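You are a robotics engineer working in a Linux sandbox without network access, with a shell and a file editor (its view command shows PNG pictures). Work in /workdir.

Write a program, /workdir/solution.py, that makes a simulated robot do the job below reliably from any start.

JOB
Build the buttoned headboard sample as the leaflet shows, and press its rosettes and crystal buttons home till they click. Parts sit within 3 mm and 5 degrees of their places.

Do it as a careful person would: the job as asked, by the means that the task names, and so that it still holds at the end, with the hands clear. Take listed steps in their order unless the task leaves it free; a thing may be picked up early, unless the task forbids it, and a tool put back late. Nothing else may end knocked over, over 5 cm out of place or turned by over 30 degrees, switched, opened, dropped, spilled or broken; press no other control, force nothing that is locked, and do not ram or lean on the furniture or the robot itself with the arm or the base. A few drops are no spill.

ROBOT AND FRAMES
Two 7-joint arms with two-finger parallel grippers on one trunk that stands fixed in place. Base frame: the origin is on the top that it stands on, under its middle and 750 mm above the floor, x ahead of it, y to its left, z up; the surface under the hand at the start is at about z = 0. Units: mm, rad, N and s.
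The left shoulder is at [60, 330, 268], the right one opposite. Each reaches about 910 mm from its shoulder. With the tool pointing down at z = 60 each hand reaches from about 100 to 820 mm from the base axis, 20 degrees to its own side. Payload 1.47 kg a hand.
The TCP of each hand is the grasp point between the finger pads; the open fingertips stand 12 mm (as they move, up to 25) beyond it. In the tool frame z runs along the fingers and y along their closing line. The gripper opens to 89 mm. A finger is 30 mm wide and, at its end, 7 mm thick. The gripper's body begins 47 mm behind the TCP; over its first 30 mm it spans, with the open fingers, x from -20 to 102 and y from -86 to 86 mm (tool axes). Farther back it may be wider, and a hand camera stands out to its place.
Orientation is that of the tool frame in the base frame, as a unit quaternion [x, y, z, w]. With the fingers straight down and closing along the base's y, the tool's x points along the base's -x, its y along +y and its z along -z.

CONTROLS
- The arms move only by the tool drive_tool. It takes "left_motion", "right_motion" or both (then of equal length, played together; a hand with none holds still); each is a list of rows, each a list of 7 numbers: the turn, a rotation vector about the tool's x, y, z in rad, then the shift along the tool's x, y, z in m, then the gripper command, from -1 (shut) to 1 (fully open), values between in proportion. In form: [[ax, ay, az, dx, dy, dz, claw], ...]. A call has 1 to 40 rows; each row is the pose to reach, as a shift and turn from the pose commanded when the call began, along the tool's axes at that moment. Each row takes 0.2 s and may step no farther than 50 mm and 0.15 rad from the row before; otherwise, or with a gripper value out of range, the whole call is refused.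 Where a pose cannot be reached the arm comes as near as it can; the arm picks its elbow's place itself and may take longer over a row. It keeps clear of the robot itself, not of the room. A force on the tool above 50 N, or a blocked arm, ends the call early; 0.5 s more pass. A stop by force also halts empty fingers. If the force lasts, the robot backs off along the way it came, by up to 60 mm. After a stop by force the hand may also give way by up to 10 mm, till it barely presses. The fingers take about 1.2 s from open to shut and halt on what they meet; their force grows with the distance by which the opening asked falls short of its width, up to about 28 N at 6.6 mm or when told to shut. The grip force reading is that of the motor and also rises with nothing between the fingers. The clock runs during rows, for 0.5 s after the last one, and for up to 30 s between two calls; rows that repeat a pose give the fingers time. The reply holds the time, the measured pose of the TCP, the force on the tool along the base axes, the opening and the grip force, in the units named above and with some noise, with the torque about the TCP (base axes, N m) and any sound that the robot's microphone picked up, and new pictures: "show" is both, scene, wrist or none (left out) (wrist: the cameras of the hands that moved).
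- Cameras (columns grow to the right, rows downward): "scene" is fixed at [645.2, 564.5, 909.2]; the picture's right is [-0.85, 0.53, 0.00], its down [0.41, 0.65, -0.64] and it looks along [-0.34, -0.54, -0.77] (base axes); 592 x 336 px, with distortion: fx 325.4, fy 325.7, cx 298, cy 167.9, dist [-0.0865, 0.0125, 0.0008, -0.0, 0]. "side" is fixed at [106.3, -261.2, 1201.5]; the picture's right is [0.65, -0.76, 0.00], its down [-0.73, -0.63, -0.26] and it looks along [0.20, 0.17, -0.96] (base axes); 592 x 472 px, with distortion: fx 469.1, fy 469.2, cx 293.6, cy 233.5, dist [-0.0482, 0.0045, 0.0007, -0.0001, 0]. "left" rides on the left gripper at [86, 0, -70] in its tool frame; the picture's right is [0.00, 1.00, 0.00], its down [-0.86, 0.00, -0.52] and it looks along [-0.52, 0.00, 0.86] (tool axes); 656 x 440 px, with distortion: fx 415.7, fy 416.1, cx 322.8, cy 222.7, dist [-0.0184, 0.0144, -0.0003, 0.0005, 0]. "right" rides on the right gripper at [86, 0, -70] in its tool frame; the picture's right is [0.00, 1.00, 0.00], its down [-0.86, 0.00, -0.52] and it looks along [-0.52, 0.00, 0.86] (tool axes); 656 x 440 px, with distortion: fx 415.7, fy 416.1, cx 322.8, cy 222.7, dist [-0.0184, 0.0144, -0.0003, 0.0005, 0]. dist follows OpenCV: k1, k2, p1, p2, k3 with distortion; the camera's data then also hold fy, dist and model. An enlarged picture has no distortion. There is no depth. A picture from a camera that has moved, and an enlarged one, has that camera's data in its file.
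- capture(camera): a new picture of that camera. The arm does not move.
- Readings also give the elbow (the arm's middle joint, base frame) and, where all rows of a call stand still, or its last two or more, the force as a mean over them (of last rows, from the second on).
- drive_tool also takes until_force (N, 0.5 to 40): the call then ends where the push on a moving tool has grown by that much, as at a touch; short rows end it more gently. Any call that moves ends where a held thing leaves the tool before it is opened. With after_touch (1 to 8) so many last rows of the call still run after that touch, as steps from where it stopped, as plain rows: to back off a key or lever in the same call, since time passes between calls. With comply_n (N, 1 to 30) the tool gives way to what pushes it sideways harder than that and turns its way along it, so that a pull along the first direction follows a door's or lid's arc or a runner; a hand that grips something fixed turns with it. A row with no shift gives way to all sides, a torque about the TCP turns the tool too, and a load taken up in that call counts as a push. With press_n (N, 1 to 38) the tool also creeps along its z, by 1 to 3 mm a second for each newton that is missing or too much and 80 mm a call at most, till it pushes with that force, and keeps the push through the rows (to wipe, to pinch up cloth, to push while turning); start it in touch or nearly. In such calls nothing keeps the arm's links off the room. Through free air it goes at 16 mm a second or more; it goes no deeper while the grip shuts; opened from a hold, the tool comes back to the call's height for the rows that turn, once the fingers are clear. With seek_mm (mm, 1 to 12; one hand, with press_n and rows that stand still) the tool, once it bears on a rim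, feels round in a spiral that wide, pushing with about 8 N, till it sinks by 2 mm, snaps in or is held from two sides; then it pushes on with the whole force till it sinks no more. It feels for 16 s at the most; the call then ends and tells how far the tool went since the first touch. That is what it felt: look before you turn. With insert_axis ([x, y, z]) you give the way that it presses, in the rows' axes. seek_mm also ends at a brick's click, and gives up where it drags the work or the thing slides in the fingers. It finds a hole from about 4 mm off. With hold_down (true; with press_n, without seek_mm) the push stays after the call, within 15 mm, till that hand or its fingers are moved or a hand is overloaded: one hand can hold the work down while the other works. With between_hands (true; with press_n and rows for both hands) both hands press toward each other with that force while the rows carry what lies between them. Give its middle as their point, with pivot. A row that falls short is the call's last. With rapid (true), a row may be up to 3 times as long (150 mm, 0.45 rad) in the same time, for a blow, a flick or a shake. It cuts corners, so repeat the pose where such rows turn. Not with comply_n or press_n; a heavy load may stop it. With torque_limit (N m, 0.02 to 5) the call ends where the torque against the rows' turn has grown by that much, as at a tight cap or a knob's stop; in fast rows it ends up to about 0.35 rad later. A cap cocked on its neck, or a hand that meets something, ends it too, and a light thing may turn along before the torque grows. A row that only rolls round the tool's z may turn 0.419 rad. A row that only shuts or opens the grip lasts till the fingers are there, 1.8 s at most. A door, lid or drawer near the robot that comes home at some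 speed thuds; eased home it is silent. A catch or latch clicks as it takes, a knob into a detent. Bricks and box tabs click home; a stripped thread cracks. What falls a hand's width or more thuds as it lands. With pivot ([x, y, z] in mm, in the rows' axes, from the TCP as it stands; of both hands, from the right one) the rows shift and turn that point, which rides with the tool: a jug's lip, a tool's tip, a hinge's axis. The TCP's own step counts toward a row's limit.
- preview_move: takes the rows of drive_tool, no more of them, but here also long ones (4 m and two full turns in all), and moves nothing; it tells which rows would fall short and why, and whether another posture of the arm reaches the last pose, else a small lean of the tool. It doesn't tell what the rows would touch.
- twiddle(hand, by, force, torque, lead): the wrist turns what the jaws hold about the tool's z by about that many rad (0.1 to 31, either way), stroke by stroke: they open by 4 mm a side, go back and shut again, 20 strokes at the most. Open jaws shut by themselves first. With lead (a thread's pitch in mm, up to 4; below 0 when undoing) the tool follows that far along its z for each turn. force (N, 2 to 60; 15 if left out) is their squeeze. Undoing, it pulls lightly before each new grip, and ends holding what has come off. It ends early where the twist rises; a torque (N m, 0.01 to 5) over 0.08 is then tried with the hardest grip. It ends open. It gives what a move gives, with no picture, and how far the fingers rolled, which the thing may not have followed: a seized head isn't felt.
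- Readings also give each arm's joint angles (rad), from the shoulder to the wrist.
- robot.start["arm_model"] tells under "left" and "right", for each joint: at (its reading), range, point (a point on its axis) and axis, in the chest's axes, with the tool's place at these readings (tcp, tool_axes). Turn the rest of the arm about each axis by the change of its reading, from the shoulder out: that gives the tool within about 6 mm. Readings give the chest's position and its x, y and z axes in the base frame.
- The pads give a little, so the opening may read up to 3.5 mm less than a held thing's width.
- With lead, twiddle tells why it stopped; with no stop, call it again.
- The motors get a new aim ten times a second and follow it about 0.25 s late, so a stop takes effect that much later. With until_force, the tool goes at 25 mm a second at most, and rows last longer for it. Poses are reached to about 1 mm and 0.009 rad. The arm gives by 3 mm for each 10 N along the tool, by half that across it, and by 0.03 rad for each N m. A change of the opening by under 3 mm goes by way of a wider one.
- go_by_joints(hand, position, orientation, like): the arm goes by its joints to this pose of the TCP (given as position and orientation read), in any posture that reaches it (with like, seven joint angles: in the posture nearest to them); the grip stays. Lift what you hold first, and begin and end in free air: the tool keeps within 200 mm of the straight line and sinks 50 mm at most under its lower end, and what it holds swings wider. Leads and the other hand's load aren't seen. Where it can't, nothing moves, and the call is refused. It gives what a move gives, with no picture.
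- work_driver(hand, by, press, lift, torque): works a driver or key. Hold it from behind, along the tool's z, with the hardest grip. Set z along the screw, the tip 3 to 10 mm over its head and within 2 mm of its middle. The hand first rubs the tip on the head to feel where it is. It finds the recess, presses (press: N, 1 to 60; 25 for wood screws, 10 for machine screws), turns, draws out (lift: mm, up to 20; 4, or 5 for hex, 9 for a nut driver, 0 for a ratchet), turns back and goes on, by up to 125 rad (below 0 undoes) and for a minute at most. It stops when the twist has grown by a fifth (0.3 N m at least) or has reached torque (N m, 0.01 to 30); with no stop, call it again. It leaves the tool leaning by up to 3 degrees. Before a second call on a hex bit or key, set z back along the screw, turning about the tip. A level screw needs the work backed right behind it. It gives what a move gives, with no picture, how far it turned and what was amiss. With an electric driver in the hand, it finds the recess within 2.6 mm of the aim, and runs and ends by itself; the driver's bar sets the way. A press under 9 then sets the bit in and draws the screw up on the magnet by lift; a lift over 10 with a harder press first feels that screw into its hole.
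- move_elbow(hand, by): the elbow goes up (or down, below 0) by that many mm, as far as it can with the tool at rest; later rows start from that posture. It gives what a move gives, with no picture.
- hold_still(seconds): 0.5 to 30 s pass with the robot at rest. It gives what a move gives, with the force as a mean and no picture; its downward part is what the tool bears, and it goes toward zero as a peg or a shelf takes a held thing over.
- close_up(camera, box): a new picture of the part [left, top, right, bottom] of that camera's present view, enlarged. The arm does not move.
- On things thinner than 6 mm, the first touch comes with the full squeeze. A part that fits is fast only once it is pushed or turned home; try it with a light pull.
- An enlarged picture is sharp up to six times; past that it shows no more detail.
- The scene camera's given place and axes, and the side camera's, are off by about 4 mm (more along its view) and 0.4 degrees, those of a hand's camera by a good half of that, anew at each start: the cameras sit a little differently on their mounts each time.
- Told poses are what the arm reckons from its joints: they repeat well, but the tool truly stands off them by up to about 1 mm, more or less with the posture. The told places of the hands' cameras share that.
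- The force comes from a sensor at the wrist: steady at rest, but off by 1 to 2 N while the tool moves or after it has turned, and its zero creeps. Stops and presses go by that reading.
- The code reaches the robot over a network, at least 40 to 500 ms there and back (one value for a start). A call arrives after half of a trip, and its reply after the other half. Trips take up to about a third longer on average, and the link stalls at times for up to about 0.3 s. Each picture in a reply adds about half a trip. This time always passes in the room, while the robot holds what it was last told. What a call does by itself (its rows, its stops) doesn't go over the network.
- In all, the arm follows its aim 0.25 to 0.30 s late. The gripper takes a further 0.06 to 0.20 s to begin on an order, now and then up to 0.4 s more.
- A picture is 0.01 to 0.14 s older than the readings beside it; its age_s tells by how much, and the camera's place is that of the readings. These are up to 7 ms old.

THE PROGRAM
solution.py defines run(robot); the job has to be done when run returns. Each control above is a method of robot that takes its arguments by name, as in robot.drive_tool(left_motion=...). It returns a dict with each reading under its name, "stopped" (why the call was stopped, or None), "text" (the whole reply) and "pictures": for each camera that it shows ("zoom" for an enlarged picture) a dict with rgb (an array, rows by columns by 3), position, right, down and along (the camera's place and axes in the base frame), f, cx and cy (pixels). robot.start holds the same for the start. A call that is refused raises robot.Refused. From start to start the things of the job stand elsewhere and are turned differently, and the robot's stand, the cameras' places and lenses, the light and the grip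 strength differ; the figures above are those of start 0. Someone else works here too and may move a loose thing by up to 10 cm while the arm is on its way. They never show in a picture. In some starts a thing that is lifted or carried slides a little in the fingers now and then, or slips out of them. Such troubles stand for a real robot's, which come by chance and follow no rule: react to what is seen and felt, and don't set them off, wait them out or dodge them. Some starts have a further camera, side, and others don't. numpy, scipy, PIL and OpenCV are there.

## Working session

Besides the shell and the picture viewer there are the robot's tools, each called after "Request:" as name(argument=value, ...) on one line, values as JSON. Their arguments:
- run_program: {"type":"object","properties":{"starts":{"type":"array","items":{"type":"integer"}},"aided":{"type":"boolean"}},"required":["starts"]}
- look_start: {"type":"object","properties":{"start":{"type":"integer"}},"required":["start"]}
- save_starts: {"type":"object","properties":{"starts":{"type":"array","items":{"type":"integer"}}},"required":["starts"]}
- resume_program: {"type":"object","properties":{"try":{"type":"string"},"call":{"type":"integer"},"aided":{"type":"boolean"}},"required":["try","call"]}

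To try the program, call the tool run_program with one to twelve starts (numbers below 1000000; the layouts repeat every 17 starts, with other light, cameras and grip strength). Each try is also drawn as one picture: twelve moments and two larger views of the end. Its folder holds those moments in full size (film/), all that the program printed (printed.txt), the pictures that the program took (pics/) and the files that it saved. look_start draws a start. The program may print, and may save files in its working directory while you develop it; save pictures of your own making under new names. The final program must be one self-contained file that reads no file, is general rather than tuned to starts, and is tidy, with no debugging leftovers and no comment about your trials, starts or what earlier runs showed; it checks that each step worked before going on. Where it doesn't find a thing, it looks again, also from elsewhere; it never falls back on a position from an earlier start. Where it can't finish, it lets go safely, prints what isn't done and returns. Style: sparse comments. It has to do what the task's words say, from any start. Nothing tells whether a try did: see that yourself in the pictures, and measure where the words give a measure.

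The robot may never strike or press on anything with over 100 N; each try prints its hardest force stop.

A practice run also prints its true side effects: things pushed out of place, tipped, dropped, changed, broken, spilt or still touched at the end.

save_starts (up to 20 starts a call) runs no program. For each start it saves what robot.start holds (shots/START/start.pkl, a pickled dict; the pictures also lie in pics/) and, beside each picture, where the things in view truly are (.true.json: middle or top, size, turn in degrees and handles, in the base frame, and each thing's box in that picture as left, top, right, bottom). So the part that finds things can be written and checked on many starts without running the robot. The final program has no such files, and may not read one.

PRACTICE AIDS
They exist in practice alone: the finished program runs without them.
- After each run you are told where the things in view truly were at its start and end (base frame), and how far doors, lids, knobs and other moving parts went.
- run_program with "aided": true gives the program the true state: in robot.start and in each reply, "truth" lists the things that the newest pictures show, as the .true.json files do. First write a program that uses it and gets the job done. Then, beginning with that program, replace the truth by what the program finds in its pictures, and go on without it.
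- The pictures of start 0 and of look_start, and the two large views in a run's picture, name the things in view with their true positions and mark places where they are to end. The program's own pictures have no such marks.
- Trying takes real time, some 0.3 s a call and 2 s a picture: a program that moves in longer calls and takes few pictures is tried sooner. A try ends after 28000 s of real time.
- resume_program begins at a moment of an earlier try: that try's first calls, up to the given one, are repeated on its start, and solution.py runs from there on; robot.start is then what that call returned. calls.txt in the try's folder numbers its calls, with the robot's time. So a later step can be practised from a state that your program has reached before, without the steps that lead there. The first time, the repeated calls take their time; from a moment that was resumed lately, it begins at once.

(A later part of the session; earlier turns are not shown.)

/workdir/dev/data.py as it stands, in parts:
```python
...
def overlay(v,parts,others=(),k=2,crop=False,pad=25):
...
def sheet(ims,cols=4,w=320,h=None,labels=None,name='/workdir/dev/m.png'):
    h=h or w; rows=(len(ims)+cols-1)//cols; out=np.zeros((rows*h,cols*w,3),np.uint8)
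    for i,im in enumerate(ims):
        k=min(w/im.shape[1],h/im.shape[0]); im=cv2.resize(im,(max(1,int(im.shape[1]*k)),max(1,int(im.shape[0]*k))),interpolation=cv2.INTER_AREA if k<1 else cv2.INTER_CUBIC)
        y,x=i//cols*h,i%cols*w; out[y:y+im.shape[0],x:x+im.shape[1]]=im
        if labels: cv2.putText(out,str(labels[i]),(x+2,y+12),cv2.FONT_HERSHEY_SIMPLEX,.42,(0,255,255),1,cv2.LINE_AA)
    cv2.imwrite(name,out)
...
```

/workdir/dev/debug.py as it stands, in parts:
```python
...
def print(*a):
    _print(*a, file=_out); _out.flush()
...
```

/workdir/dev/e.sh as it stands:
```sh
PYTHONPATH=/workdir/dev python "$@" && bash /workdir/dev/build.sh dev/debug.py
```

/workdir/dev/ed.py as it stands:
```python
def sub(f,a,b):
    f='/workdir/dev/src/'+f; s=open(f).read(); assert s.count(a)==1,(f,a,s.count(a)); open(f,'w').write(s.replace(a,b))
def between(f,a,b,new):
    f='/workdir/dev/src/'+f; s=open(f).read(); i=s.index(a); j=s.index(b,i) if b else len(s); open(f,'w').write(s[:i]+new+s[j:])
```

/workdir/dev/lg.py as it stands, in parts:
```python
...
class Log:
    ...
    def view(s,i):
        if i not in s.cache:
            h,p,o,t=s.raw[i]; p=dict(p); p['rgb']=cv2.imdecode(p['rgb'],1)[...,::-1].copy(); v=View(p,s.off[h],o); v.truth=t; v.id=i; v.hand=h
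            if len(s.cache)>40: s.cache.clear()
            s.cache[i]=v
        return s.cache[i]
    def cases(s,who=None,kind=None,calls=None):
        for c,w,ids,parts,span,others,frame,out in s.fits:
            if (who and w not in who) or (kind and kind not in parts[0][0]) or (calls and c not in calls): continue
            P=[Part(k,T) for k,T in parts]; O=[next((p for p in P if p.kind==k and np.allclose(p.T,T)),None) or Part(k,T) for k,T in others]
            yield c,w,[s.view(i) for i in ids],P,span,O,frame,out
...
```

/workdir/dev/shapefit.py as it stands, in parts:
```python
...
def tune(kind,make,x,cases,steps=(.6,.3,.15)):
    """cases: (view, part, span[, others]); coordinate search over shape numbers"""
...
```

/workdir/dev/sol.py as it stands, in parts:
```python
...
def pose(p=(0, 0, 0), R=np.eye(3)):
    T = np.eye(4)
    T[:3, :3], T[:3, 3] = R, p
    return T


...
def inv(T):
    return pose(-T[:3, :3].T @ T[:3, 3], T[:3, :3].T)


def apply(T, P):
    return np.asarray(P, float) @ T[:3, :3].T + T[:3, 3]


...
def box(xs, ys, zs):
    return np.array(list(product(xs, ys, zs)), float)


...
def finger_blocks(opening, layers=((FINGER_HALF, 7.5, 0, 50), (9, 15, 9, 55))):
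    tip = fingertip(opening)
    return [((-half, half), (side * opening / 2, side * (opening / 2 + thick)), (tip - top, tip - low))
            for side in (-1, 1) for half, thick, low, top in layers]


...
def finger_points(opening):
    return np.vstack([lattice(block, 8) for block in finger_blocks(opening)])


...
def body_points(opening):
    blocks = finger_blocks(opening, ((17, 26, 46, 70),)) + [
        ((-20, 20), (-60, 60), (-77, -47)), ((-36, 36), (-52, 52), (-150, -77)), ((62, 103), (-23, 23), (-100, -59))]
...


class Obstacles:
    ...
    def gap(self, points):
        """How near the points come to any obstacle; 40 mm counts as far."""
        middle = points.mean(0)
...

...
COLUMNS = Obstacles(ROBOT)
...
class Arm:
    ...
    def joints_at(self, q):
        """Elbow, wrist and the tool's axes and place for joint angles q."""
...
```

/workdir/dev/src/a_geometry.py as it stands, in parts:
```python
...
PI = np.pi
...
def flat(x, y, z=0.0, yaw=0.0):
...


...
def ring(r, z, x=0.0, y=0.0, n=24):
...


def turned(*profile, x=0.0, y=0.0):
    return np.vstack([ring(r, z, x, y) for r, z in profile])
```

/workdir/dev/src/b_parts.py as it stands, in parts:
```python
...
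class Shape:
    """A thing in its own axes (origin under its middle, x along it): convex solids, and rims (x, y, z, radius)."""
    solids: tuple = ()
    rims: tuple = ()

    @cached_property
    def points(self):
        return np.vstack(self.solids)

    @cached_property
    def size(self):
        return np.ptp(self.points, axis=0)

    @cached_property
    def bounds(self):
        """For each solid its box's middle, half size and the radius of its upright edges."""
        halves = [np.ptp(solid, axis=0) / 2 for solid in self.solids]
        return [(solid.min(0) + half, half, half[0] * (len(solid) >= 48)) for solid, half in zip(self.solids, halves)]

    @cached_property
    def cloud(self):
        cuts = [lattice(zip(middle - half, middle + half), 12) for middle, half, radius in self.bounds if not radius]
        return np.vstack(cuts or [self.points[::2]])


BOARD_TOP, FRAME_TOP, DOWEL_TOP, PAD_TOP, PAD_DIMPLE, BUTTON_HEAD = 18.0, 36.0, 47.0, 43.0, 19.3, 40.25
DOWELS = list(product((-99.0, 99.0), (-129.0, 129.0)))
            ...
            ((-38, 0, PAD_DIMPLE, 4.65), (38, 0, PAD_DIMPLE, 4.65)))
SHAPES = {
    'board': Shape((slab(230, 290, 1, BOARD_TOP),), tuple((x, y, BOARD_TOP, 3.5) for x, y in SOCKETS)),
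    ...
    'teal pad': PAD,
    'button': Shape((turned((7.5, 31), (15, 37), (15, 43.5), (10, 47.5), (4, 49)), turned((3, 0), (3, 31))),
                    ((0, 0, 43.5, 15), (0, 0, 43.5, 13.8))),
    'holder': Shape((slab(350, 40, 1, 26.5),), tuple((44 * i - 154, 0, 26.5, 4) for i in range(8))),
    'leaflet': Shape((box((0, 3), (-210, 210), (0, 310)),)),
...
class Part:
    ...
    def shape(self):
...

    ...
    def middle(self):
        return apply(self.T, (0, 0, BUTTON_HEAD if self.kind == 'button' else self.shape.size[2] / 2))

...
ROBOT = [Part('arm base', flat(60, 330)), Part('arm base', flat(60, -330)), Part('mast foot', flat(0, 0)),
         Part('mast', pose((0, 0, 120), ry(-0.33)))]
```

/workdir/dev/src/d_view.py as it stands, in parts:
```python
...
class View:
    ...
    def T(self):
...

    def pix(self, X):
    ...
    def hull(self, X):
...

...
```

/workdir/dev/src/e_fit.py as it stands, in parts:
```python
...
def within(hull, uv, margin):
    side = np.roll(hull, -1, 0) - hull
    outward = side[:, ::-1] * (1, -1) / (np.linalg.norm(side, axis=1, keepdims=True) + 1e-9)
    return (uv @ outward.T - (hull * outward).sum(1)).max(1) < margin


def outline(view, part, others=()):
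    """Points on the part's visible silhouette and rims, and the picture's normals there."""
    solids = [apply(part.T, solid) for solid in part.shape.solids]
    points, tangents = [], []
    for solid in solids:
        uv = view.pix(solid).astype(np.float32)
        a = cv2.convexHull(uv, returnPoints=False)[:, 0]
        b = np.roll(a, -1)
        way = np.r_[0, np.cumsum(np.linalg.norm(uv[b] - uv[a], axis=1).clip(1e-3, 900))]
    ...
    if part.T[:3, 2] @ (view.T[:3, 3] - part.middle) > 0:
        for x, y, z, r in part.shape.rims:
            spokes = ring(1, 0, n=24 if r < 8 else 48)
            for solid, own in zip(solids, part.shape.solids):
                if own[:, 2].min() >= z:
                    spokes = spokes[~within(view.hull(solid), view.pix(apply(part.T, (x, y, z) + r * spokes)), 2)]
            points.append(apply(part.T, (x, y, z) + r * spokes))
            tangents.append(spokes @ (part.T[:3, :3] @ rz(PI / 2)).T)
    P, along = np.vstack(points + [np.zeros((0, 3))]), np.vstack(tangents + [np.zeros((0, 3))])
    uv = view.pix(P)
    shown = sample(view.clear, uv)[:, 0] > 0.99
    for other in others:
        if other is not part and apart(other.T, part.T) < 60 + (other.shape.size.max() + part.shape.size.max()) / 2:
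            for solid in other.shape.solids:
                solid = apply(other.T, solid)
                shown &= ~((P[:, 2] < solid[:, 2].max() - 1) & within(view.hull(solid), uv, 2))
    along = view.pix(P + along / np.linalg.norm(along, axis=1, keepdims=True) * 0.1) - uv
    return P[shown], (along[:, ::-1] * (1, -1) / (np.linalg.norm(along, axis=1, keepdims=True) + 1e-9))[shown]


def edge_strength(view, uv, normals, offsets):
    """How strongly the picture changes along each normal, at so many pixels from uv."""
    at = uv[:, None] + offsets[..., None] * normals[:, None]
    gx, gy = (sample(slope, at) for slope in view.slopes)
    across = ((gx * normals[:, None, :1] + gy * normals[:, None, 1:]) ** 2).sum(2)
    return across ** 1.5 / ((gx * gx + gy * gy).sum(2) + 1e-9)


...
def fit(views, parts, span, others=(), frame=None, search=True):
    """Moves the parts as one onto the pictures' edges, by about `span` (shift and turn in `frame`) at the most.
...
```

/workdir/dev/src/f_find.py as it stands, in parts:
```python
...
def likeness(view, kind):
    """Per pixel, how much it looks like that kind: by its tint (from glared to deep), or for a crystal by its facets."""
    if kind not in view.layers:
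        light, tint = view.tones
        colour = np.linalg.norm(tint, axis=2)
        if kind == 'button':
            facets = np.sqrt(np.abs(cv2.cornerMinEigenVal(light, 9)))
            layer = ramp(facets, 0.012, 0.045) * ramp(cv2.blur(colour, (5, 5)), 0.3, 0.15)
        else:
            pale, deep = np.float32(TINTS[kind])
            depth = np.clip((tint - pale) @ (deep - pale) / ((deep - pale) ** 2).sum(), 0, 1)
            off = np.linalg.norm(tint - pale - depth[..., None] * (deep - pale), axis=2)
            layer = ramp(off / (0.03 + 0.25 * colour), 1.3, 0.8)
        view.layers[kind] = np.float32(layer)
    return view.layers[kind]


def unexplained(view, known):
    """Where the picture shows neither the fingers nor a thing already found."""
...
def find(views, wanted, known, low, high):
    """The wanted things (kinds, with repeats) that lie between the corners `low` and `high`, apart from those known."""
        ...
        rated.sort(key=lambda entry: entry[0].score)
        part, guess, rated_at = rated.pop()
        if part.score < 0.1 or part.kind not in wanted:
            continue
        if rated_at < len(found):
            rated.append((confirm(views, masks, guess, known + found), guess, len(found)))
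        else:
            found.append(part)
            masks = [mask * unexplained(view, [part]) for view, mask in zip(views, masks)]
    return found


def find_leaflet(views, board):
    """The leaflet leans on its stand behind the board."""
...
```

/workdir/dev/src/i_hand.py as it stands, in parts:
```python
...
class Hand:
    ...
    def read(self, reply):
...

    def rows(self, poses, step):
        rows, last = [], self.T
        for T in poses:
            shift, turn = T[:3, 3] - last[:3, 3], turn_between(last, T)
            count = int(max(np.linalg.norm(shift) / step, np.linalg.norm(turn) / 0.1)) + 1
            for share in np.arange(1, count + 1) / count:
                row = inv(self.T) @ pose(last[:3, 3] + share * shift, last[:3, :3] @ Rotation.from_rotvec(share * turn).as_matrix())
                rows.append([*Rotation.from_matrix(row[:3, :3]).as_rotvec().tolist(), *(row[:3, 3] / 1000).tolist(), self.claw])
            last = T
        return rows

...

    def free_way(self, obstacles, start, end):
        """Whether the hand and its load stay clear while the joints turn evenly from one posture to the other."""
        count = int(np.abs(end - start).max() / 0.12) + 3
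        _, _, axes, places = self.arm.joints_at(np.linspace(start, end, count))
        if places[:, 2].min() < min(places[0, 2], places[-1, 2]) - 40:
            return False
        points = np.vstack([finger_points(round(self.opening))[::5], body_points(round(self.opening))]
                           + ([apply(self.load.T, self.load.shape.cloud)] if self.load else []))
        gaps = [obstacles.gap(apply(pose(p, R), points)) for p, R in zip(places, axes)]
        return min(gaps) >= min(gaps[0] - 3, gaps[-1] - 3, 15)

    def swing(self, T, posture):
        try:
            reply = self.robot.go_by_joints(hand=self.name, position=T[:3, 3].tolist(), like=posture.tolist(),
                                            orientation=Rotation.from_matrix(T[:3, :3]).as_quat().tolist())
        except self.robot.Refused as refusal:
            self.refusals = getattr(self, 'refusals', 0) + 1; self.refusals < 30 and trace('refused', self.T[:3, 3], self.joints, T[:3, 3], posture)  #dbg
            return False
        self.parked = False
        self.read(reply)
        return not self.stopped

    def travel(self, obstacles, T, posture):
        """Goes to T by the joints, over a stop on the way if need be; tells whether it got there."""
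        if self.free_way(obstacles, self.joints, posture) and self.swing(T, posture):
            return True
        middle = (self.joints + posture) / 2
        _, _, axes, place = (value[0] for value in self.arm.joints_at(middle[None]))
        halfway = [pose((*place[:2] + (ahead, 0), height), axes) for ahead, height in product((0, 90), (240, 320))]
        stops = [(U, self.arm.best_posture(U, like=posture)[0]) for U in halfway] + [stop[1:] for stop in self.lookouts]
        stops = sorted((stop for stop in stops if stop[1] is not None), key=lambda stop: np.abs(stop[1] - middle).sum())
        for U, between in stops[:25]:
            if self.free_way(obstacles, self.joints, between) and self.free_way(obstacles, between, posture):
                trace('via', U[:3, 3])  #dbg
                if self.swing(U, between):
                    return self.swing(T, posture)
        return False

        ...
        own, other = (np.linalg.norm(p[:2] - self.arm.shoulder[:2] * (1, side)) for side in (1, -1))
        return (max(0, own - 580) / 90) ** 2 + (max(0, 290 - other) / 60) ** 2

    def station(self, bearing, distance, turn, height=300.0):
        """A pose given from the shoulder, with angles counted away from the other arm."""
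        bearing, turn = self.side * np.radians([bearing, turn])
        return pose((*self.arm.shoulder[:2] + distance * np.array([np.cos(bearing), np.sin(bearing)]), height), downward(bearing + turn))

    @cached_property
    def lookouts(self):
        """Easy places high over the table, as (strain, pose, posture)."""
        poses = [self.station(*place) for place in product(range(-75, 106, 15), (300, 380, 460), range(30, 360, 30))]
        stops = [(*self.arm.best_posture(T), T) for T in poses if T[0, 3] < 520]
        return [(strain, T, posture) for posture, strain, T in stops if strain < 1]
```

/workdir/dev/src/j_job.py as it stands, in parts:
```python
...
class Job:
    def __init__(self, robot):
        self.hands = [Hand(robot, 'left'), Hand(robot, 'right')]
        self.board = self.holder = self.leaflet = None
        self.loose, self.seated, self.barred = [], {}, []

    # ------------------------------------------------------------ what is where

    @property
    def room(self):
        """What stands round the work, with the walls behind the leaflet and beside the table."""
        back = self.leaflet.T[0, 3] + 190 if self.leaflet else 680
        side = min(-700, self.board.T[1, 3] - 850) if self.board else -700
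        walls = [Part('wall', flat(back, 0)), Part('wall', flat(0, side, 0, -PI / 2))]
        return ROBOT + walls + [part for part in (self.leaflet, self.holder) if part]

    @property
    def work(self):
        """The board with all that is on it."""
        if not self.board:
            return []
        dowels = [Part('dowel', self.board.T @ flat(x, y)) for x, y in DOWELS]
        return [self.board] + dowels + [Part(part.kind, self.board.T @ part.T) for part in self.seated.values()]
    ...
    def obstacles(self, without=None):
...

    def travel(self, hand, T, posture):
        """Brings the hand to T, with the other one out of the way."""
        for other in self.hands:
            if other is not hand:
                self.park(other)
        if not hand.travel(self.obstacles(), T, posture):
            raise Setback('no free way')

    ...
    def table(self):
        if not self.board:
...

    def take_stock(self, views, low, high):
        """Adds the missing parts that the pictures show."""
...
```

View /workdir/dev/m.png

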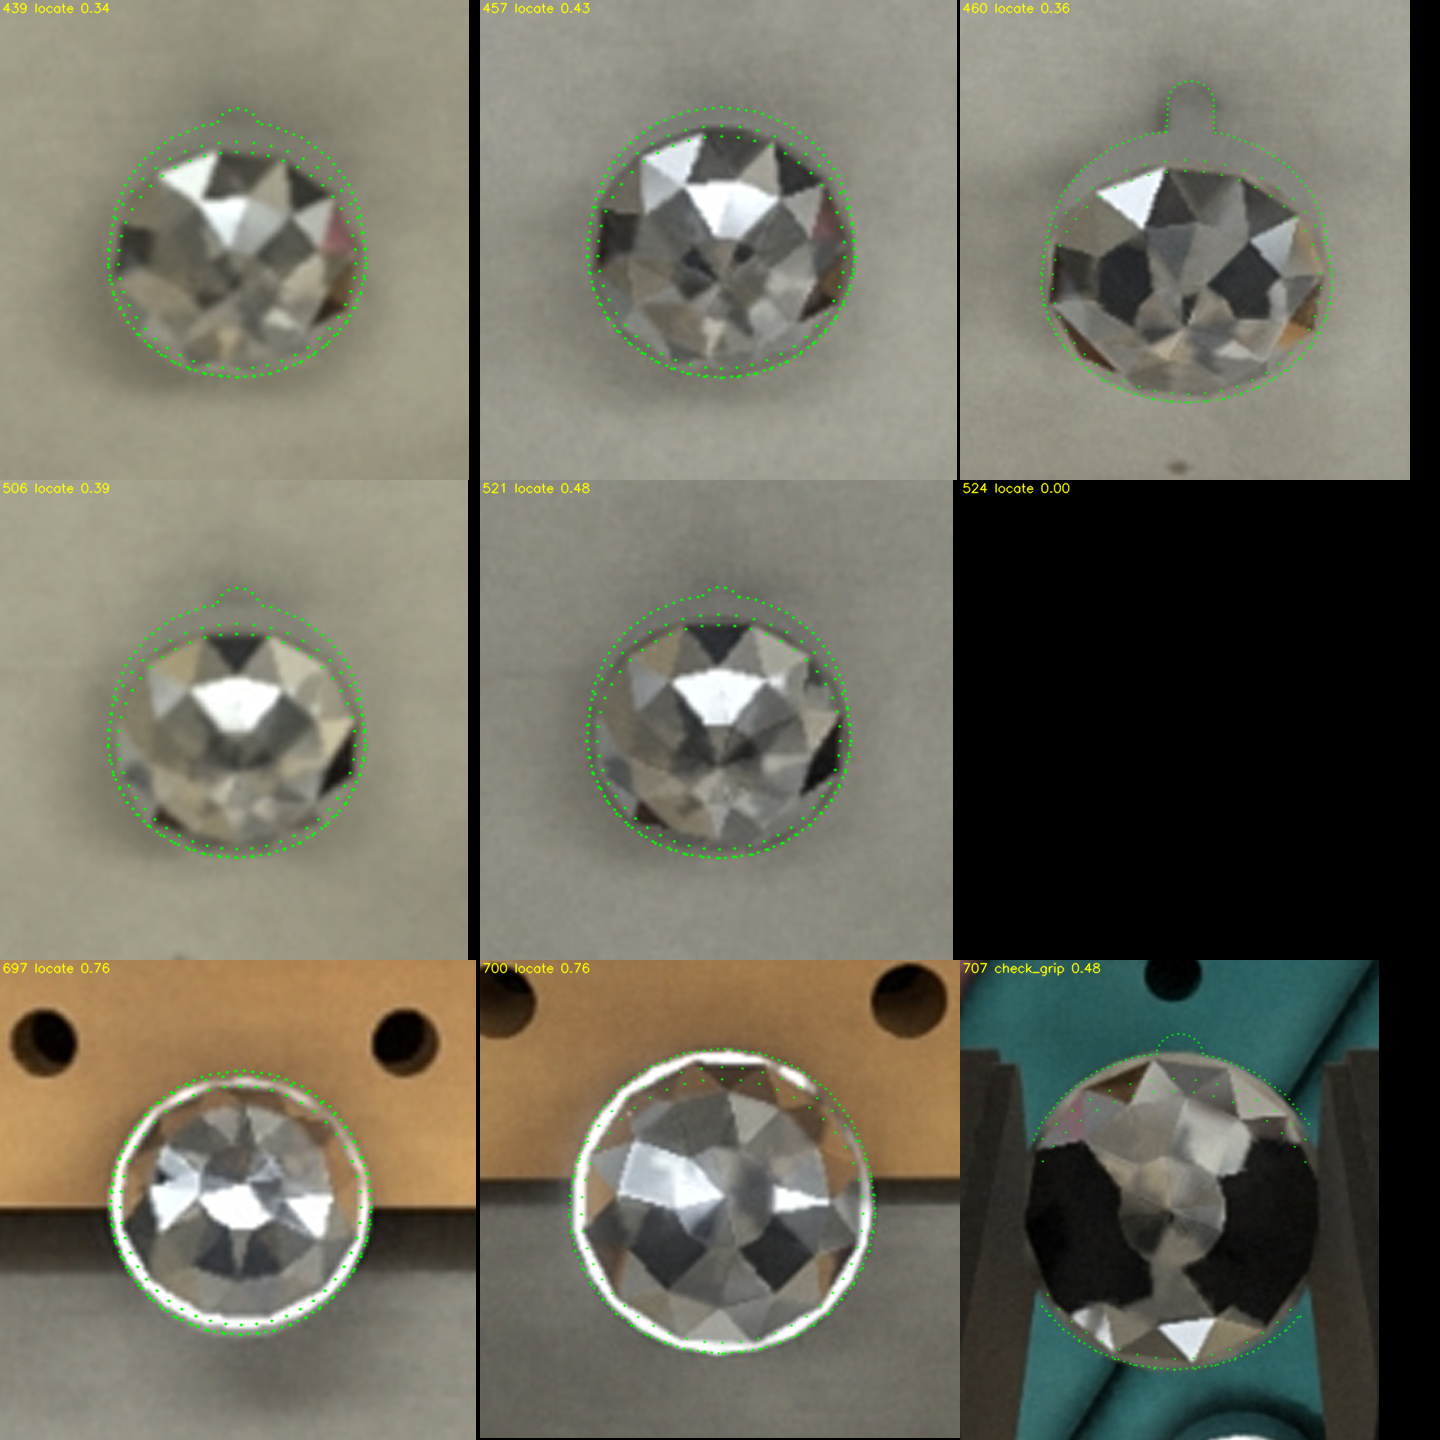

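```bash
cd /workdir/dev; python lg.py 017_start3 410 417 -full; cp m.png m2.png; grep -h 'in hand .*pad' ../runs/017*/trace.txt | cut -c1-120; grep -h 'inspect .*pad' ../runs/017*/trace.txt | cut -c1-120; grep -h 'insert .*pad' ../runs/017_start{1,2,5,12}/trace.txt | cut -c1-120
```

```text
[348] in hand pink pad [ 1.  -0.1 -0.3] turn [-1.4  4.9 -0.9] share 0.91 n 142
[374] in hand pink pad [ 0.4 -0.1  5.1] turn [-1.1  2.5 -0.3] share 0.90 n 136
[399] in hand teal pad [ 0.9 -0.1  0.2] turn [-0.9  3.9 -0.8] share 0.91 n 129
[426] in hand teal pad [ 0.1 -0.  -0.2] turn [-8.4  7.  -1. ] share 0.79 n 130
[409] in hand pink pad [ 0.3 -0.2 -0. ] turn [-5.9  5.7  0.7] share 0.88 n 131
[434] in hand pink pad [ 0.6 -0.2 -0.8] turn [ 0.1  4.9 -2.1] share 0.86 n 131
[459] in hand teal pad [-0.3 -0.2  0.2] turn [-8.   1.2  1.4] share 0.87 n 132
[485] in hand teal pad [ 0.4 -0.2  0.2] turn [-8.8  4.8  2.6] share 0.86 n 129
[322] in hand pink pad [ 0.6  0.1 -0.4] turn [ 5.1  4.2 -0.4] share 0.89 n 127
[346] in hand pink pad [ 0.   0.1 -0.4] turn [5.9 5.  1.4] share 0.90 n 128
[391] in hand teal pad [-0.4  0.2 -0.3] turn [-0.6  1.1  1.5] share 0.93 n 119
[423] in hand teal pad [ 0.5  0.1 -1.5] turn [-2.9 -8.4  0.7] share 0.58 n 193
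[336] in hand pink pad [ 1.   0.3 -0.6] turn [ 1.5 -0.6  4.7] share 0.89 n 133
[363] in hand pink pad [ 1.1  0.3 -0.5] turn [-0.4  0.3 -3.3] share 0.84 n 132
[392] in hand teal pad [ 0.6  0.3 -0.5] turn [ 1.6 -0.9  5.5] share 0.89 n 139
[417] in hand teal pad [-4.6  0.1 -1.6] turn [-11.1 -36.9  -0.5] share 0.42 n 194
[329] in hand pink pad [-0.1 -0.1  0.1] turn [-5.6  2.6 -0.4] share 0.88 n 125
[352] in hand pink pad [ 0.1 -0.1  0.1] turn [-6.6  3.3  0.5] share 0.91 n 126
[377] in hand teal pad [-0.8 -0.1  0.4] turn [-3.7 -5.2 -0.5] share 0.88 n 125
[402] in hand teal pad [ 0.8 -0.1  0.1] turn [-3.4  2.7  0.3] share 0.89 n 126
[360] inspect pink pad [ 0.6 -0.1 -0.2] [-1.9  3.8  2. ] share 0.89 n 114 []
[385] inspect pink pad [ 1.4  0.6 -0.2] [2.9 3.7 8. ] share 0.93 n 119 []
[411] inspect teal pad [ 1.3 -0.  -0.2] [ 8.4 -3.7 -1.8] share 0.96 n 118 []
[440] inspect teal pad [-0.   0.2 -0.6] [-1.5 -6.8  3.8] share 0.93 n 65 []
[420] inspect pink pad [ 0.5 -0.  -0.4] [-3.6  1.6 -4.8] share 0.94 n 119 []
[445] inspect pink pad [ 0.1 -0.1 -0.3] [4.1 4.  0.9] share 0.89 n 119 []
[470] inspect teal pad [ 0.6 -0.2 -0.6] [ 7.1 -9.4  4.8] share 0.90 n 118 []
[496] inspect teal pad [1.2 0.7 0. ] [-0.1 -0.5  2. ] share 0.92 n 65 []
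[332] inspect pink pad [-0.9 -0.3 -0.4] [3.6 3.7 2. ] share 0.90 n 118 []
[357] inspect pink pad [-1.4  0.7 -0.4] [-4.1  2.1 -0.1] share 0.87 n 117 []
[401] inspect teal pad [-1.6 -0.1 -0.5] [-5.6 -4.1 -2.2] share 0.91 n 118 []
[434] inspect teal pad [ 0.1  0.1 -0.5] [-0.2  1.1  2.7] share 0.96 n 64 []
[348] inspect pink pad [ 1.1 -0.5 -0.4] [-3.3  2.1  1.8] share 0.89 n 119 []
[378] inspect pink pad [ 0.7  1.4 -0.6] [  1.5   3.6 -20.6] share 0.92 n 151 []
[403] inspect teal pad [ 1.6 -0.9 -0.3] [ 6.6 -0.8 -1.4] share 0.97 n 119 []
[336] inspect pink pad [ 0.6  0.4 -0.4] [-4.1  0.9 -0.1] share 0.84 n 119 []
[363] inspect pink pad [-0.9  0.6 -0.7] [ 3.7  2.5 -0.1] share 0.90 n 118 []
[388] inspect teal pad [-0.2  0.8 -0.5] [-6.8 -6.7 -8.1] share 0.92 n 119 []
[413] inspect teal pad [-1.1  0.2 -0.2] [-0.2 -1.1 -3. ] share 0.97 n 65 []
[356] insert pink pad off [-0.7 -0.1] height 9.2 release 9.2 False
[381] insert pink pad off [0.2 0.4] height 3.9 release 4.0 False
[404] insert teal pad off [ 0.5 -0.1] height 17.8 release 15.8 True
[407] insert teal pad off [-0.2 -0.1] height 15.7 release 15.8 False
[436] insert teal pad off [-0. -0.] height 14.2 release 15.1 False
[328] insert pink pad off [ 0.1 -0.3] height 8.8 release 8.8 False
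[353] insert pink pad off [-0.2  0.6] height 9.5 release 9.0 False
[397] insert teal pad off [0.  0.2] height 15.1 release 15.6 False
[430] insert teal pad off [1.2 0.1] height 14.3 release 15.7 False
[332] insert pink pad off [0.1 0.2] height 8.1 release 8.8 False
[359] insert pink pad off [0.4 0.1] height 8.5 release 9.1 False
[384] insert teal pad off [-0.6 -0.3] height 16.8 release 15.1 False
[409] insert teal pad off [-0.   0.2] height 14.5 release 15.4 False
[416] insert pink pad off [ 0.4 -0. ] height 9.6 release 8.5 False
[441] insert pink pad off [-0.  -0.2] height 9.4 release 9.4 False
[466] insert teal pad off [ 0.2 -0.3] height 15.5 release 15.3 False
[492] insert teal pad off [ 0.9 -0.1] height 15.4 release 16.0 False
```

View /workdir/dev/m2.png

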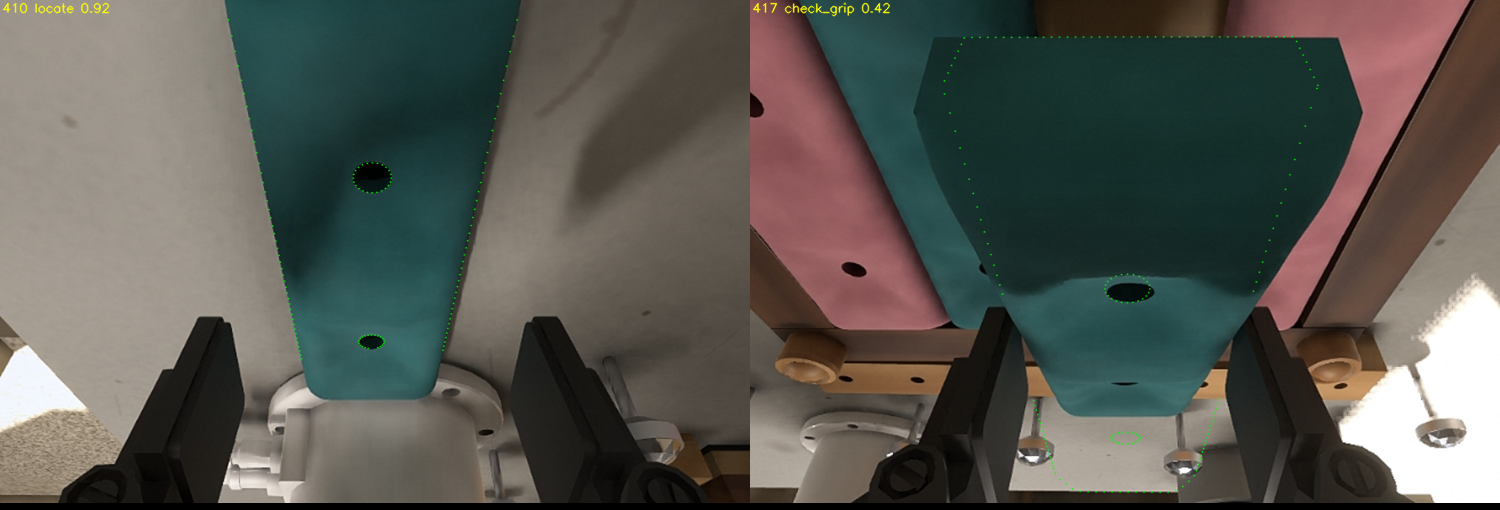

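```bash
cd /workdir/dev
cat > /tmp/e2.py <<'E'
from ed import *
between('d_view.py',"    @cached_property\n    def clear",None,'''    @cached_property
    def clear(self):
        """Where the picture shows the room and not the fingers."""
        mask = np.full(self.rgb.shape[:2], 255, np.uint8)
        for block in finger_blocks(self.opening):
            cv2.fillConvexPoly(mask, np.round(self.hull(apply(self.tool, box(*block)))).astype(np.int32), 0)
        return cv2.erode(mask, np.ones((7, 7)), borderValue=0)

    @cached_property
    def tones(self):
        """Per pixel: log brightness, and how much redder and yellower it is than the grey table."""
        r, g, b = np.log(cv2.GaussianBlur(self.rgb.astype(np.float32), (0, 0), 0.7) + 8).transpose(2, 0, 1)
        tint = cv2.GaussianBlur(np.dstack([r - g, g - b]), (0, 0), 1) - np.float32([0.035, 0.08])
        grey = (np.abs(tint) < (0.06, 0.09)).all(2) & (g > 4.2) & (r < 5.5)
        if grey.mean() > 0.05:
            tint -= np.median(tint[grey], axis=0)
        return np.float16((r + g + b) / 3), np.float16(tint)


@lru_cache(10)
def slopes(view):
    """The picture's gradients along its columns and rows, in brightness and two colour differences."""
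    fine, level = (cv2.GaussianBlur(view.rgb.astype(np.float32), (0, 0), blur) + 8 for blur in (0.6, 5))
    mix = np.float32([[1 / 3, 1 / 3, 1 / 3], [2, -2, 0], [0, 2, -2]])
    return [cv2.transform(cv2.Sobel(fine, cv2.CV_32F, dx, 1 - dx) / (8 * level), mix) for dx in (1, 0)]


def sample(image, uv):
    """The image's values at the pixels uv; bytes come as shares of one."""
    uv = np.asarray(uv, np.float32)
    if not len(uv):
        return np.zeros((0, 1) + image.shape[2:])
    values = cv2.remap(image, uv if uv.ndim == 3 else uv[:, None], None, cv2.INTER_LINEAR)
    return values / np.float32(255) if image.dtype == np.uint8 else values


''')
sub('e_fit.py',"for slope in view.slopes)","for slope in slopes(view))")
sub('e_fit.py','''def outline(view''','''def hidden(view, P, other):
    """Which of the points lie behind the other thing."""
    behind = np.zeros(len(P), bool)
    eye, local = apply(inv(other.T), view.T[:3, 3]), apply(inv(other.T), P)
    for solid, (middle, half, _) in zip(other.shape.solids, other.shape.bounds):
        cuts = (np.array([middle - half - 1, middle + half + 1])[:, None] - eye) / (local - eye + 1e-9)
        enter, leave = cuts.min(0).max(1), cuts.max(0).min(1)
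        crossed = (enter < np.minimum(leave, 1)) & (leave > 0)
        if crossed.any():
            solid = apply(other.T, solid)
            behind |= crossed & (P[:, 2] < solid[:, 2].max() - 1) & within(view.hull(solid), view.pix(P), 2)
    return behind


def outline(view''')
sub('e_fit.py','''            for solid in other.shape.solids:
                solid = apply(other.T, solid)
                shown &= ~((P[:, 2] < solid[:, 2].max() - 1) & within(view.hull(solid), uv, 2))
''','''            shown &= ~hidden(view, P, other)
''')
sub('f_find.py',"light, tint = view.tones","light, tint = map(np.float32, view.tones)")
sub('f_find.py',"view.layers[kind] = np.float32(layer)","view.layers[kind] = np.uint8(255 * layer)")
sub('f_find.py',"masks = [mask * unexplained(view, [part])","masks = [mask & unexplained(view, [part])")
between('i_hand.py',"    def free_way(","    def swing(",'''    def free_way(self, obstacles, start, end):
        """Whether the hand and its load stay clear while the joints turn evenly from one posture to the other."""
        count = int(np.abs(end - start).max() / 0.1) + 3
        _, _, axes, places = self.arm.joints_at(np.linspace(start, end, count))
        if places[:, 2].min() < min(places[0, 2], places[-1, 2]) - 40:
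            return False
        for things, margin in ((obstacles, 25), (COLUMNS, 15)):
            gaps = [things.gap(apply(pose(p, R), self.points)) for p, R in zip(places, axes)]
            if min(gaps) < min(gaps[0] - 3, gaps[-1] - 3, margin):
                return False
        return True

''')
sub('i_hand.py','''    def rows(self''','''    @property
    def points(self):
        """Points all over the hand and its load, in the tool's axes."""
        load = [apply(self.load.T, self.load.shape.cloud)] if self.load else []
        return np.vstack([finger_points(round(self.opening))[::5], body_points(round(self.opening))] + load)

    def rows(self''')
sub('i_hand.py','''        stops = sorted((stop for stop in stops if stop[1] is not None), key=lambda stop: np.abs(stop[1] - middle).sum())
        for U, between in stops[:25]:
''','''        stops = sorted((stop for stop in stops if stop[1] is not None), key=lambda stop: np.abs(stop[1] - middle).sum())
        for U, between in stops[:40]:
            if min(things.gap(apply(U, self.points)) for things in (obstacles, COLUMNS)) < 30:
                continue
''')
sub('j_job.py','''        return ROBOT + walls + [part''','''        return ROBOT + walls + [part''')
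sub('j_job.py','''    def travel(self, hand, T, posture):''','''    @property
    def surroundings(self):
        """All that an arm must keep clear of, apart from the robot itself."""
        return Obstacles(self.room[len(ROBOT):] + self.work + self.loose)

    def travel(self, hand, T, posture):''')
s=open('/workdir/dev/src/j_job.py').read().replace("hand.travel(self.obstacles(), T","hand.travel(self.surroundings, T"); open('/workdir/dev/src/j_job.py','w').write(s)
E
bash e.sh /tmp/e2.py; cat > t16.py <<'E'
from lg import *
import time,resource
L=Log(sys.argv[1]); ids=sorted(i for i in L.raw if i<=76); V=[L.view(i) for i in ids]
s=pickle.load(open('/workdir/shots/0/start.pkl','rb'))
class R: start=s
J=Job(R); t=time.time()
J.board=find(V[:6],['board'],ROBOT,(0,-700),(800,900))[0]; J.leaflet=find_leaflet(V[:6],J.board)
J.holder=find(V,['holder'],J.things(),*J.table())[0]; J.take_stock(V,*J.table())
print(len(V),J.missing,time.time()-t,resource.getrusage(0).ru_maxrss/1024)
for p in J.loose: print(p.kind,p.middle,round(p.score,2),end='; ')
E
python t16.py 017_start12
```

```text
  found rosette [ 364.   -642.42    9.  ] 0.29 0.0 False
  found button [221.39 -87.29  40.25] 0.42 0.0 True
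  found button [216.88  42.48  40.25] 0.39 0.0 True
34 ['button'] 24.69239330291748 454.515625
teal pad [456.18 248.    12.5 ] 0.85; pink pad [540.12 274.41  12.5 ] 0.82; teal pad [278.94 274.98  12.5 ] 0.82; pink pad [364.31 256.74  12.5 ] 0.79; stile [ 313.1  -260.66    9.  ] 0.78; stile [ 435.53 -193.76    9.  ] 0.78; rail [ 413.94 -441.05    9.  ] 0.77; rail [ 414.17 -323.12    9.  ] 0.76; rosette [177.78 360.89   9.  ] 0.68; rosette [559.04 458.58   9.  ] 0.64; rosette [659.35 402.07   9.  ] 0.63; rosette [738.86 266.75   9.  ] 0.56; button [ 147.19 -128.71   40.25] 0.59; button [199.69 -11.86  40.25] 0.51; button [ 479.63 -259.17   40.25] 0.49; button [131.47 206.22  40.25] 0.46; button [216.3  140.08  40.25] 0.46; button [221.39 -87.29  40.25] 0.42; button [216.88  42.48  40.25] 0.39; 
```

```bash
cd /workdir/dev; cat > t17.py <<'E'
from lg import *
ims=[]
for run,calls in (('016_start0',[450,508,459]),('017_start2',[460,700,608]),('017_start12',None)):
    L=Log(run); cs=list(L.cases(who=['locate'],kind='button',calls=calls)) if calls else list(L.cases(who=['locate'],kind='button'))[1::4][:4]
    for c,w,V,P,span,O,frame,(D,q,n) in cs:
        uv=V[0].pix(Part('button',D@P[0].T).middle); r=75
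        ims.append(cv2.resize(cv2.getRectSubPix(V[0].rgb[...,::-1].copy(),(2*r,2*r),tuple(uv)),(480,480),interpolation=cv2.INTER_CUBIC))
sheet(ims[:9],3,480)
E
python t17.py
```

```text
(no output)
```

View /workdir/dev/m.png

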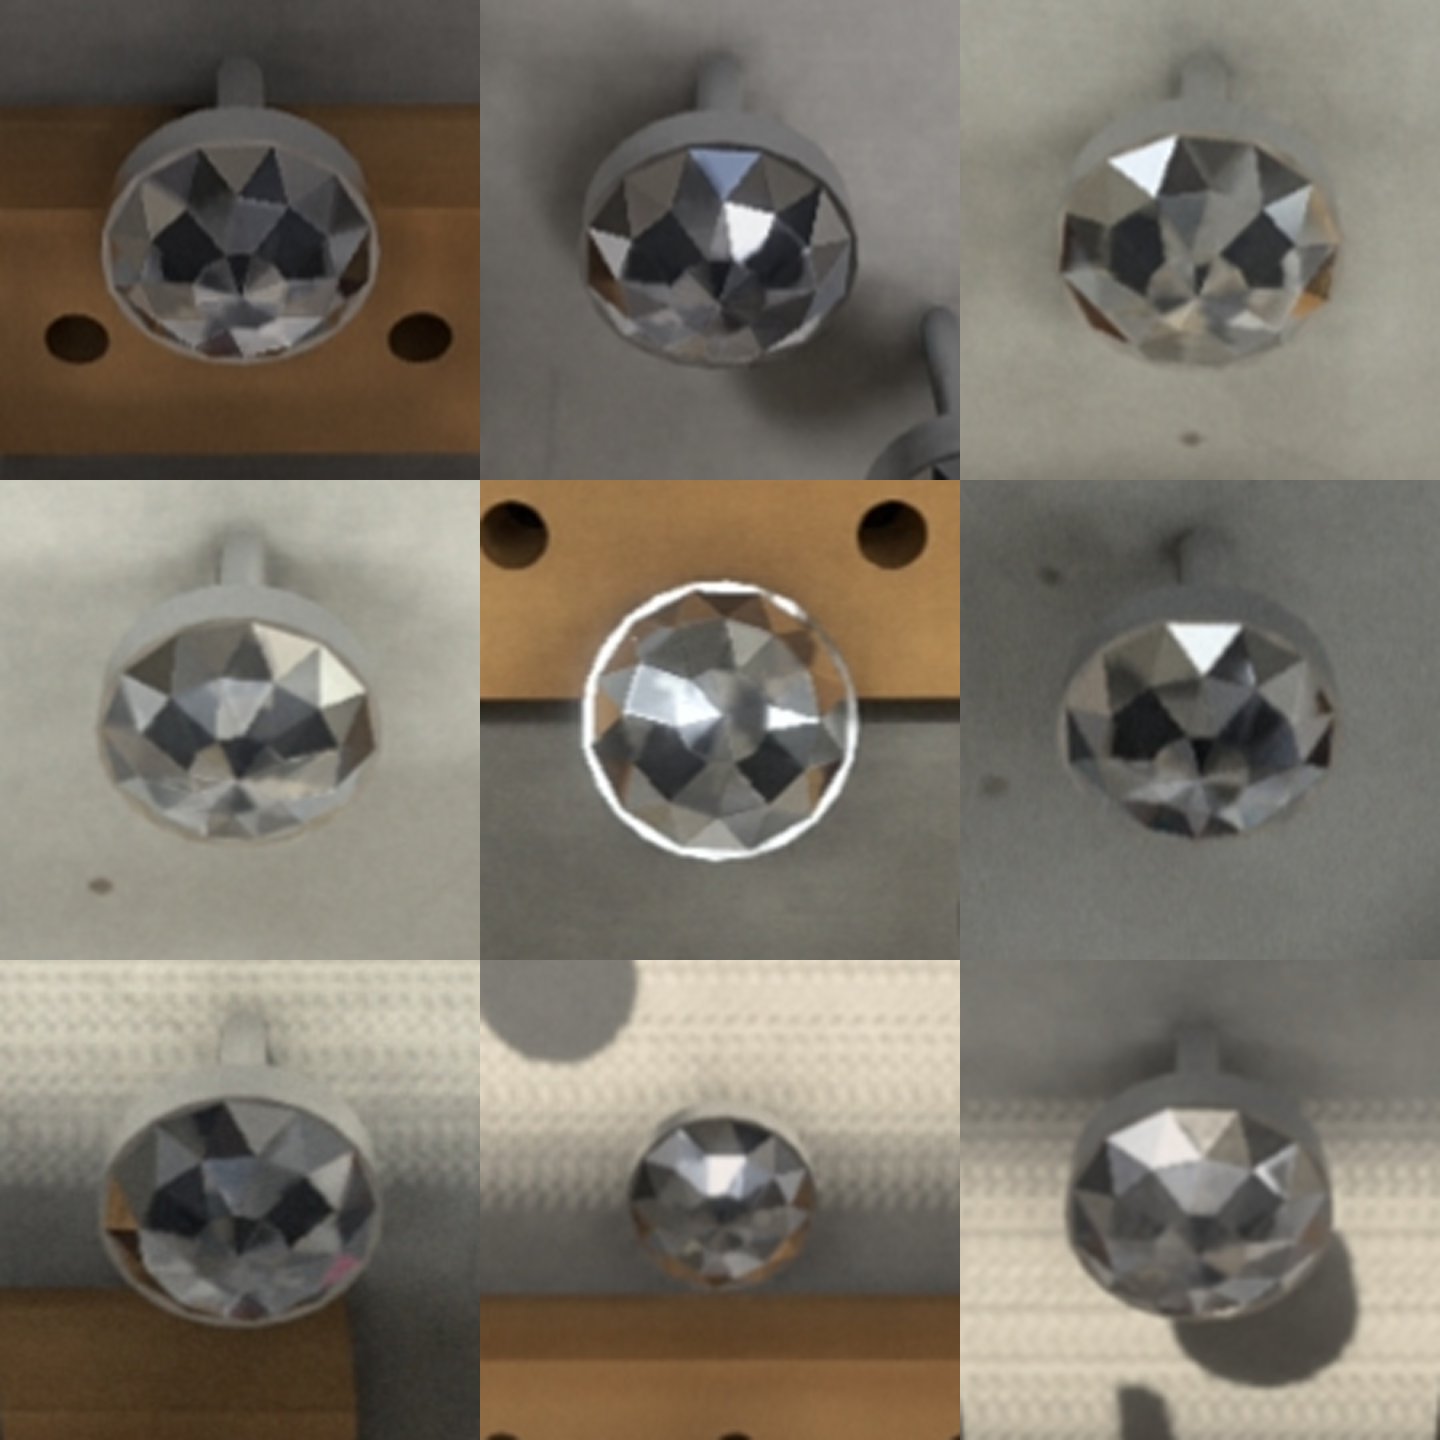

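```bash
cd /workdir/dev; cat > /tmp/e3.py <<'E'
from ed import *
sub('a_geometry.py','''def turned(*profile''','''def unit(v):
    return v / (np.linalg.norm(v, axis=-1, keepdims=True) + 1e-9)


def turned(*profile''')
sub('b_parts.py','''    """A thing in its own axes (origin under its middle, x along it): convex solids, and rims (x, y, z, radius)."""
    solids: tuple = ()
    rims: tuple = ()
''','''    """A thing in its own axes (origin under its middle, x along it): convex solids, rims (x, y, z, radius) and creases."""
    solids: tuple = ()
    rims: tuple = ()
    creases: tuple = ()
''')
sub('b_parts.py','''BOARD_TOP, FRAME_TOP, DOWEL_TOP, PAD_TOP''','''def crystal_cut(girdle, star, table, apex):
    """Points on the edges between a crystal's facets, the edges' directions, and which way the crystal faces there."""
    a, b, c = ring(*girdle, n=12), ring(*star, n=24)[1::2], ring(*table, n=24)[1::2]
    edges = [(a, np.roll(a, 1, 0), 4), (a, b, 3), (a, np.roll(b, 1, 0), 3), (b, np.roll(b, 1, 0), 2), (b, c, 3),
             (c, np.roll(c, 1, 0), 1), (c, (0, 0, apex), 1)]
    marks = [(p + (q - p) * (k + 0.7) / (n + 0.4), q - p) for p, q, n in edges for k in range(n)]
    points, along = (np.vstack(column) for column in zip(*marks))
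    return points, unit(along), unit(points - (0, 0, 28))


BOARD_TOP, FRAME_TOP, DOWEL_TOP, PAD_TOP''')
sub('b_parts.py','''    'button': Shape((turned((7.5, 31), (15, 37), (15, 43.5), (10, 47.5), (4, 49)), turned((3, 0), (3, 31))),
                    ((0, 0, 43.5, 15), (0, 0, 43.5, 13.8))),
''','''    'button': Shape(BUTTON, ((0, 0, 43.5, 15), (0, 0, 43.5, 13.8))),
    'crystal': Shape(BUTTON, ((0, 0, 43.5, 15),), crystal_cut((14.2, 43.6), (10.3, 47), (4.7, 48.6), 49)),
''')
sub('b_parts.py','''SHAPES = {''','''BUTTON = (turned((7.5, 31), (15, 37), (15, 43.5), (10, 47.5), (4, 49)), turned((2.9, 0), (2.9, 31)))
SHAPES = {''')
sub('b_parts.py',"BUTTON_HEAD if self.kind == 'button' else","BUTTON_HEAD if self.shape.solids is BUTTON else")
sub('e_fit.py','''    P, along = np.vstack(points + [''','''    if part.shape.creases:
        P, along, facing = part.shape.creases
        shown = (unit(apply(inv(part.T), view.T[:3, 3]) - P) * facing).sum(1) > 0.15
        points.append(apply(part.T, P[shown]))
        tangents.append(along[shown] @ part.T[:3, :3].T)
    P, along = np.vstack(points + [''')
sub('e_fit.py','''    along = view.pix(P + along / np.linalg.norm(along, axis=1, keepdims=True) * 0.1) - uv
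    return P[shown], (along[:, ::-1] * (1, -1) / (np.linalg.norm(along, axis=1, keepdims=True) + 1e-9))[shown]
''','''    along = view.pix(P + 0.1 * unit(along)) - uv
    return P[shown], unit(along[shown, ::-1] * (1, -1))
''')
sub('e_fit.py',"    outward = side[:, ::-1] * (1, -1) / (np.linalg.norm(side, axis=1, keepdims=True) + 1e-9)\n","    outward = unit(side[:, ::-1] * (1, -1))\n")
E
bash e.sh /tmp/e3.py; cat > t18.py <<'E'
from lg import *
from shapefit import *
import functools
sol.slopes=functools.lru_cache(40)(sol.slopes.__wrapped__)
cases=[]
for run in ('016_start0','017_start1','017_start5','017_start12'):
    L=Log(run); k=0
    for c,w,V,P,span,O,frame,(D,q,n) in L.cases(who=['locate'],kind='button'):
        if n<235: continue
        k+=1
        if k>5: break
        T=D@P[0].T; T[2,3]=0 if T[2,3]<4 else 6
        if run.startswith('016'): T=D@P[0].T
        best=[]
        for spin in np.arange(8)*PI/48:
            p=Part('crystal',T@flat(0,0,0,spin)); D,q,n=fit([V[0]],[p],(1.5,1.5,.5,0,0,.1),search=False); best.append((q,Part('crystal',D@p.T)))
        q,p=max(best,key=lambda b:b[0]); print(c,round(q,2),round(min(b[0] for b in best),2),end=' | ')
        cases.append((V[0],p,(1.5,1.5,0,0,0,.1)))
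def make(r1,z1,r2,z2,r3,z3,za,zr,z0):
    return Shape((turned((7.5,31),(15,z0),(15,zr),(r2-.3,z2),(r3,z3)),BUTTON[1]),((0,0,zr,15),),crystal_cut((r1,z1),(r2,z2),(r3,z3),za))
import shapefit; f0=shapefit.fit; shapefit.fit=lambda *a,search=False:f0(*a,search=False)
x=tune('crystal',make,[14.2,43.6,10.3,47,4.7,48.6,49,43.5,37],cases,steps=(.6,.3,.12))
sheet([overlay(v,[p],k=4,crop=True,pad=8) for v,p,s in cases[::3]][:6],3,480)
E
timeout 570 python t18.py
```

```text
450 0.73 0.6 | 480 0.65 0.5 | 508 0.55 0.48 | 555 0.64 0.51 | 584 0.67 0.54 | 448 0.7 0.55 | 483 0.6 0.49 | 515 0.69 0.57 | 549 0.67 0.54 | 583 0.6 0.46 | 420 0.62 0.49 | 448 0.57 0.45 | 482 0.62 0.48 | 544 0.51 0.41 | 575 0.57 0.47 | 504 0.48 0.34 | 567 0.61 0.5 | 598 0.57 0.43 | 642 0.68 0.54 | 693 0.63 0.51 | 0.6 [14.2 43.6 10.3 47.6  4.7 48.6 50.2 43.5 37. ] 0.3093844648453117
0.3 [14.2 43.3 10.6 47.3  4.7 48.6 49.9 43.5 37. ] 0.31130278707241804
0.12 [14.32 43.3  10.48 47.42  4.7  48.48 49.9  43.5  37.  ] 0.31249813400691223
```

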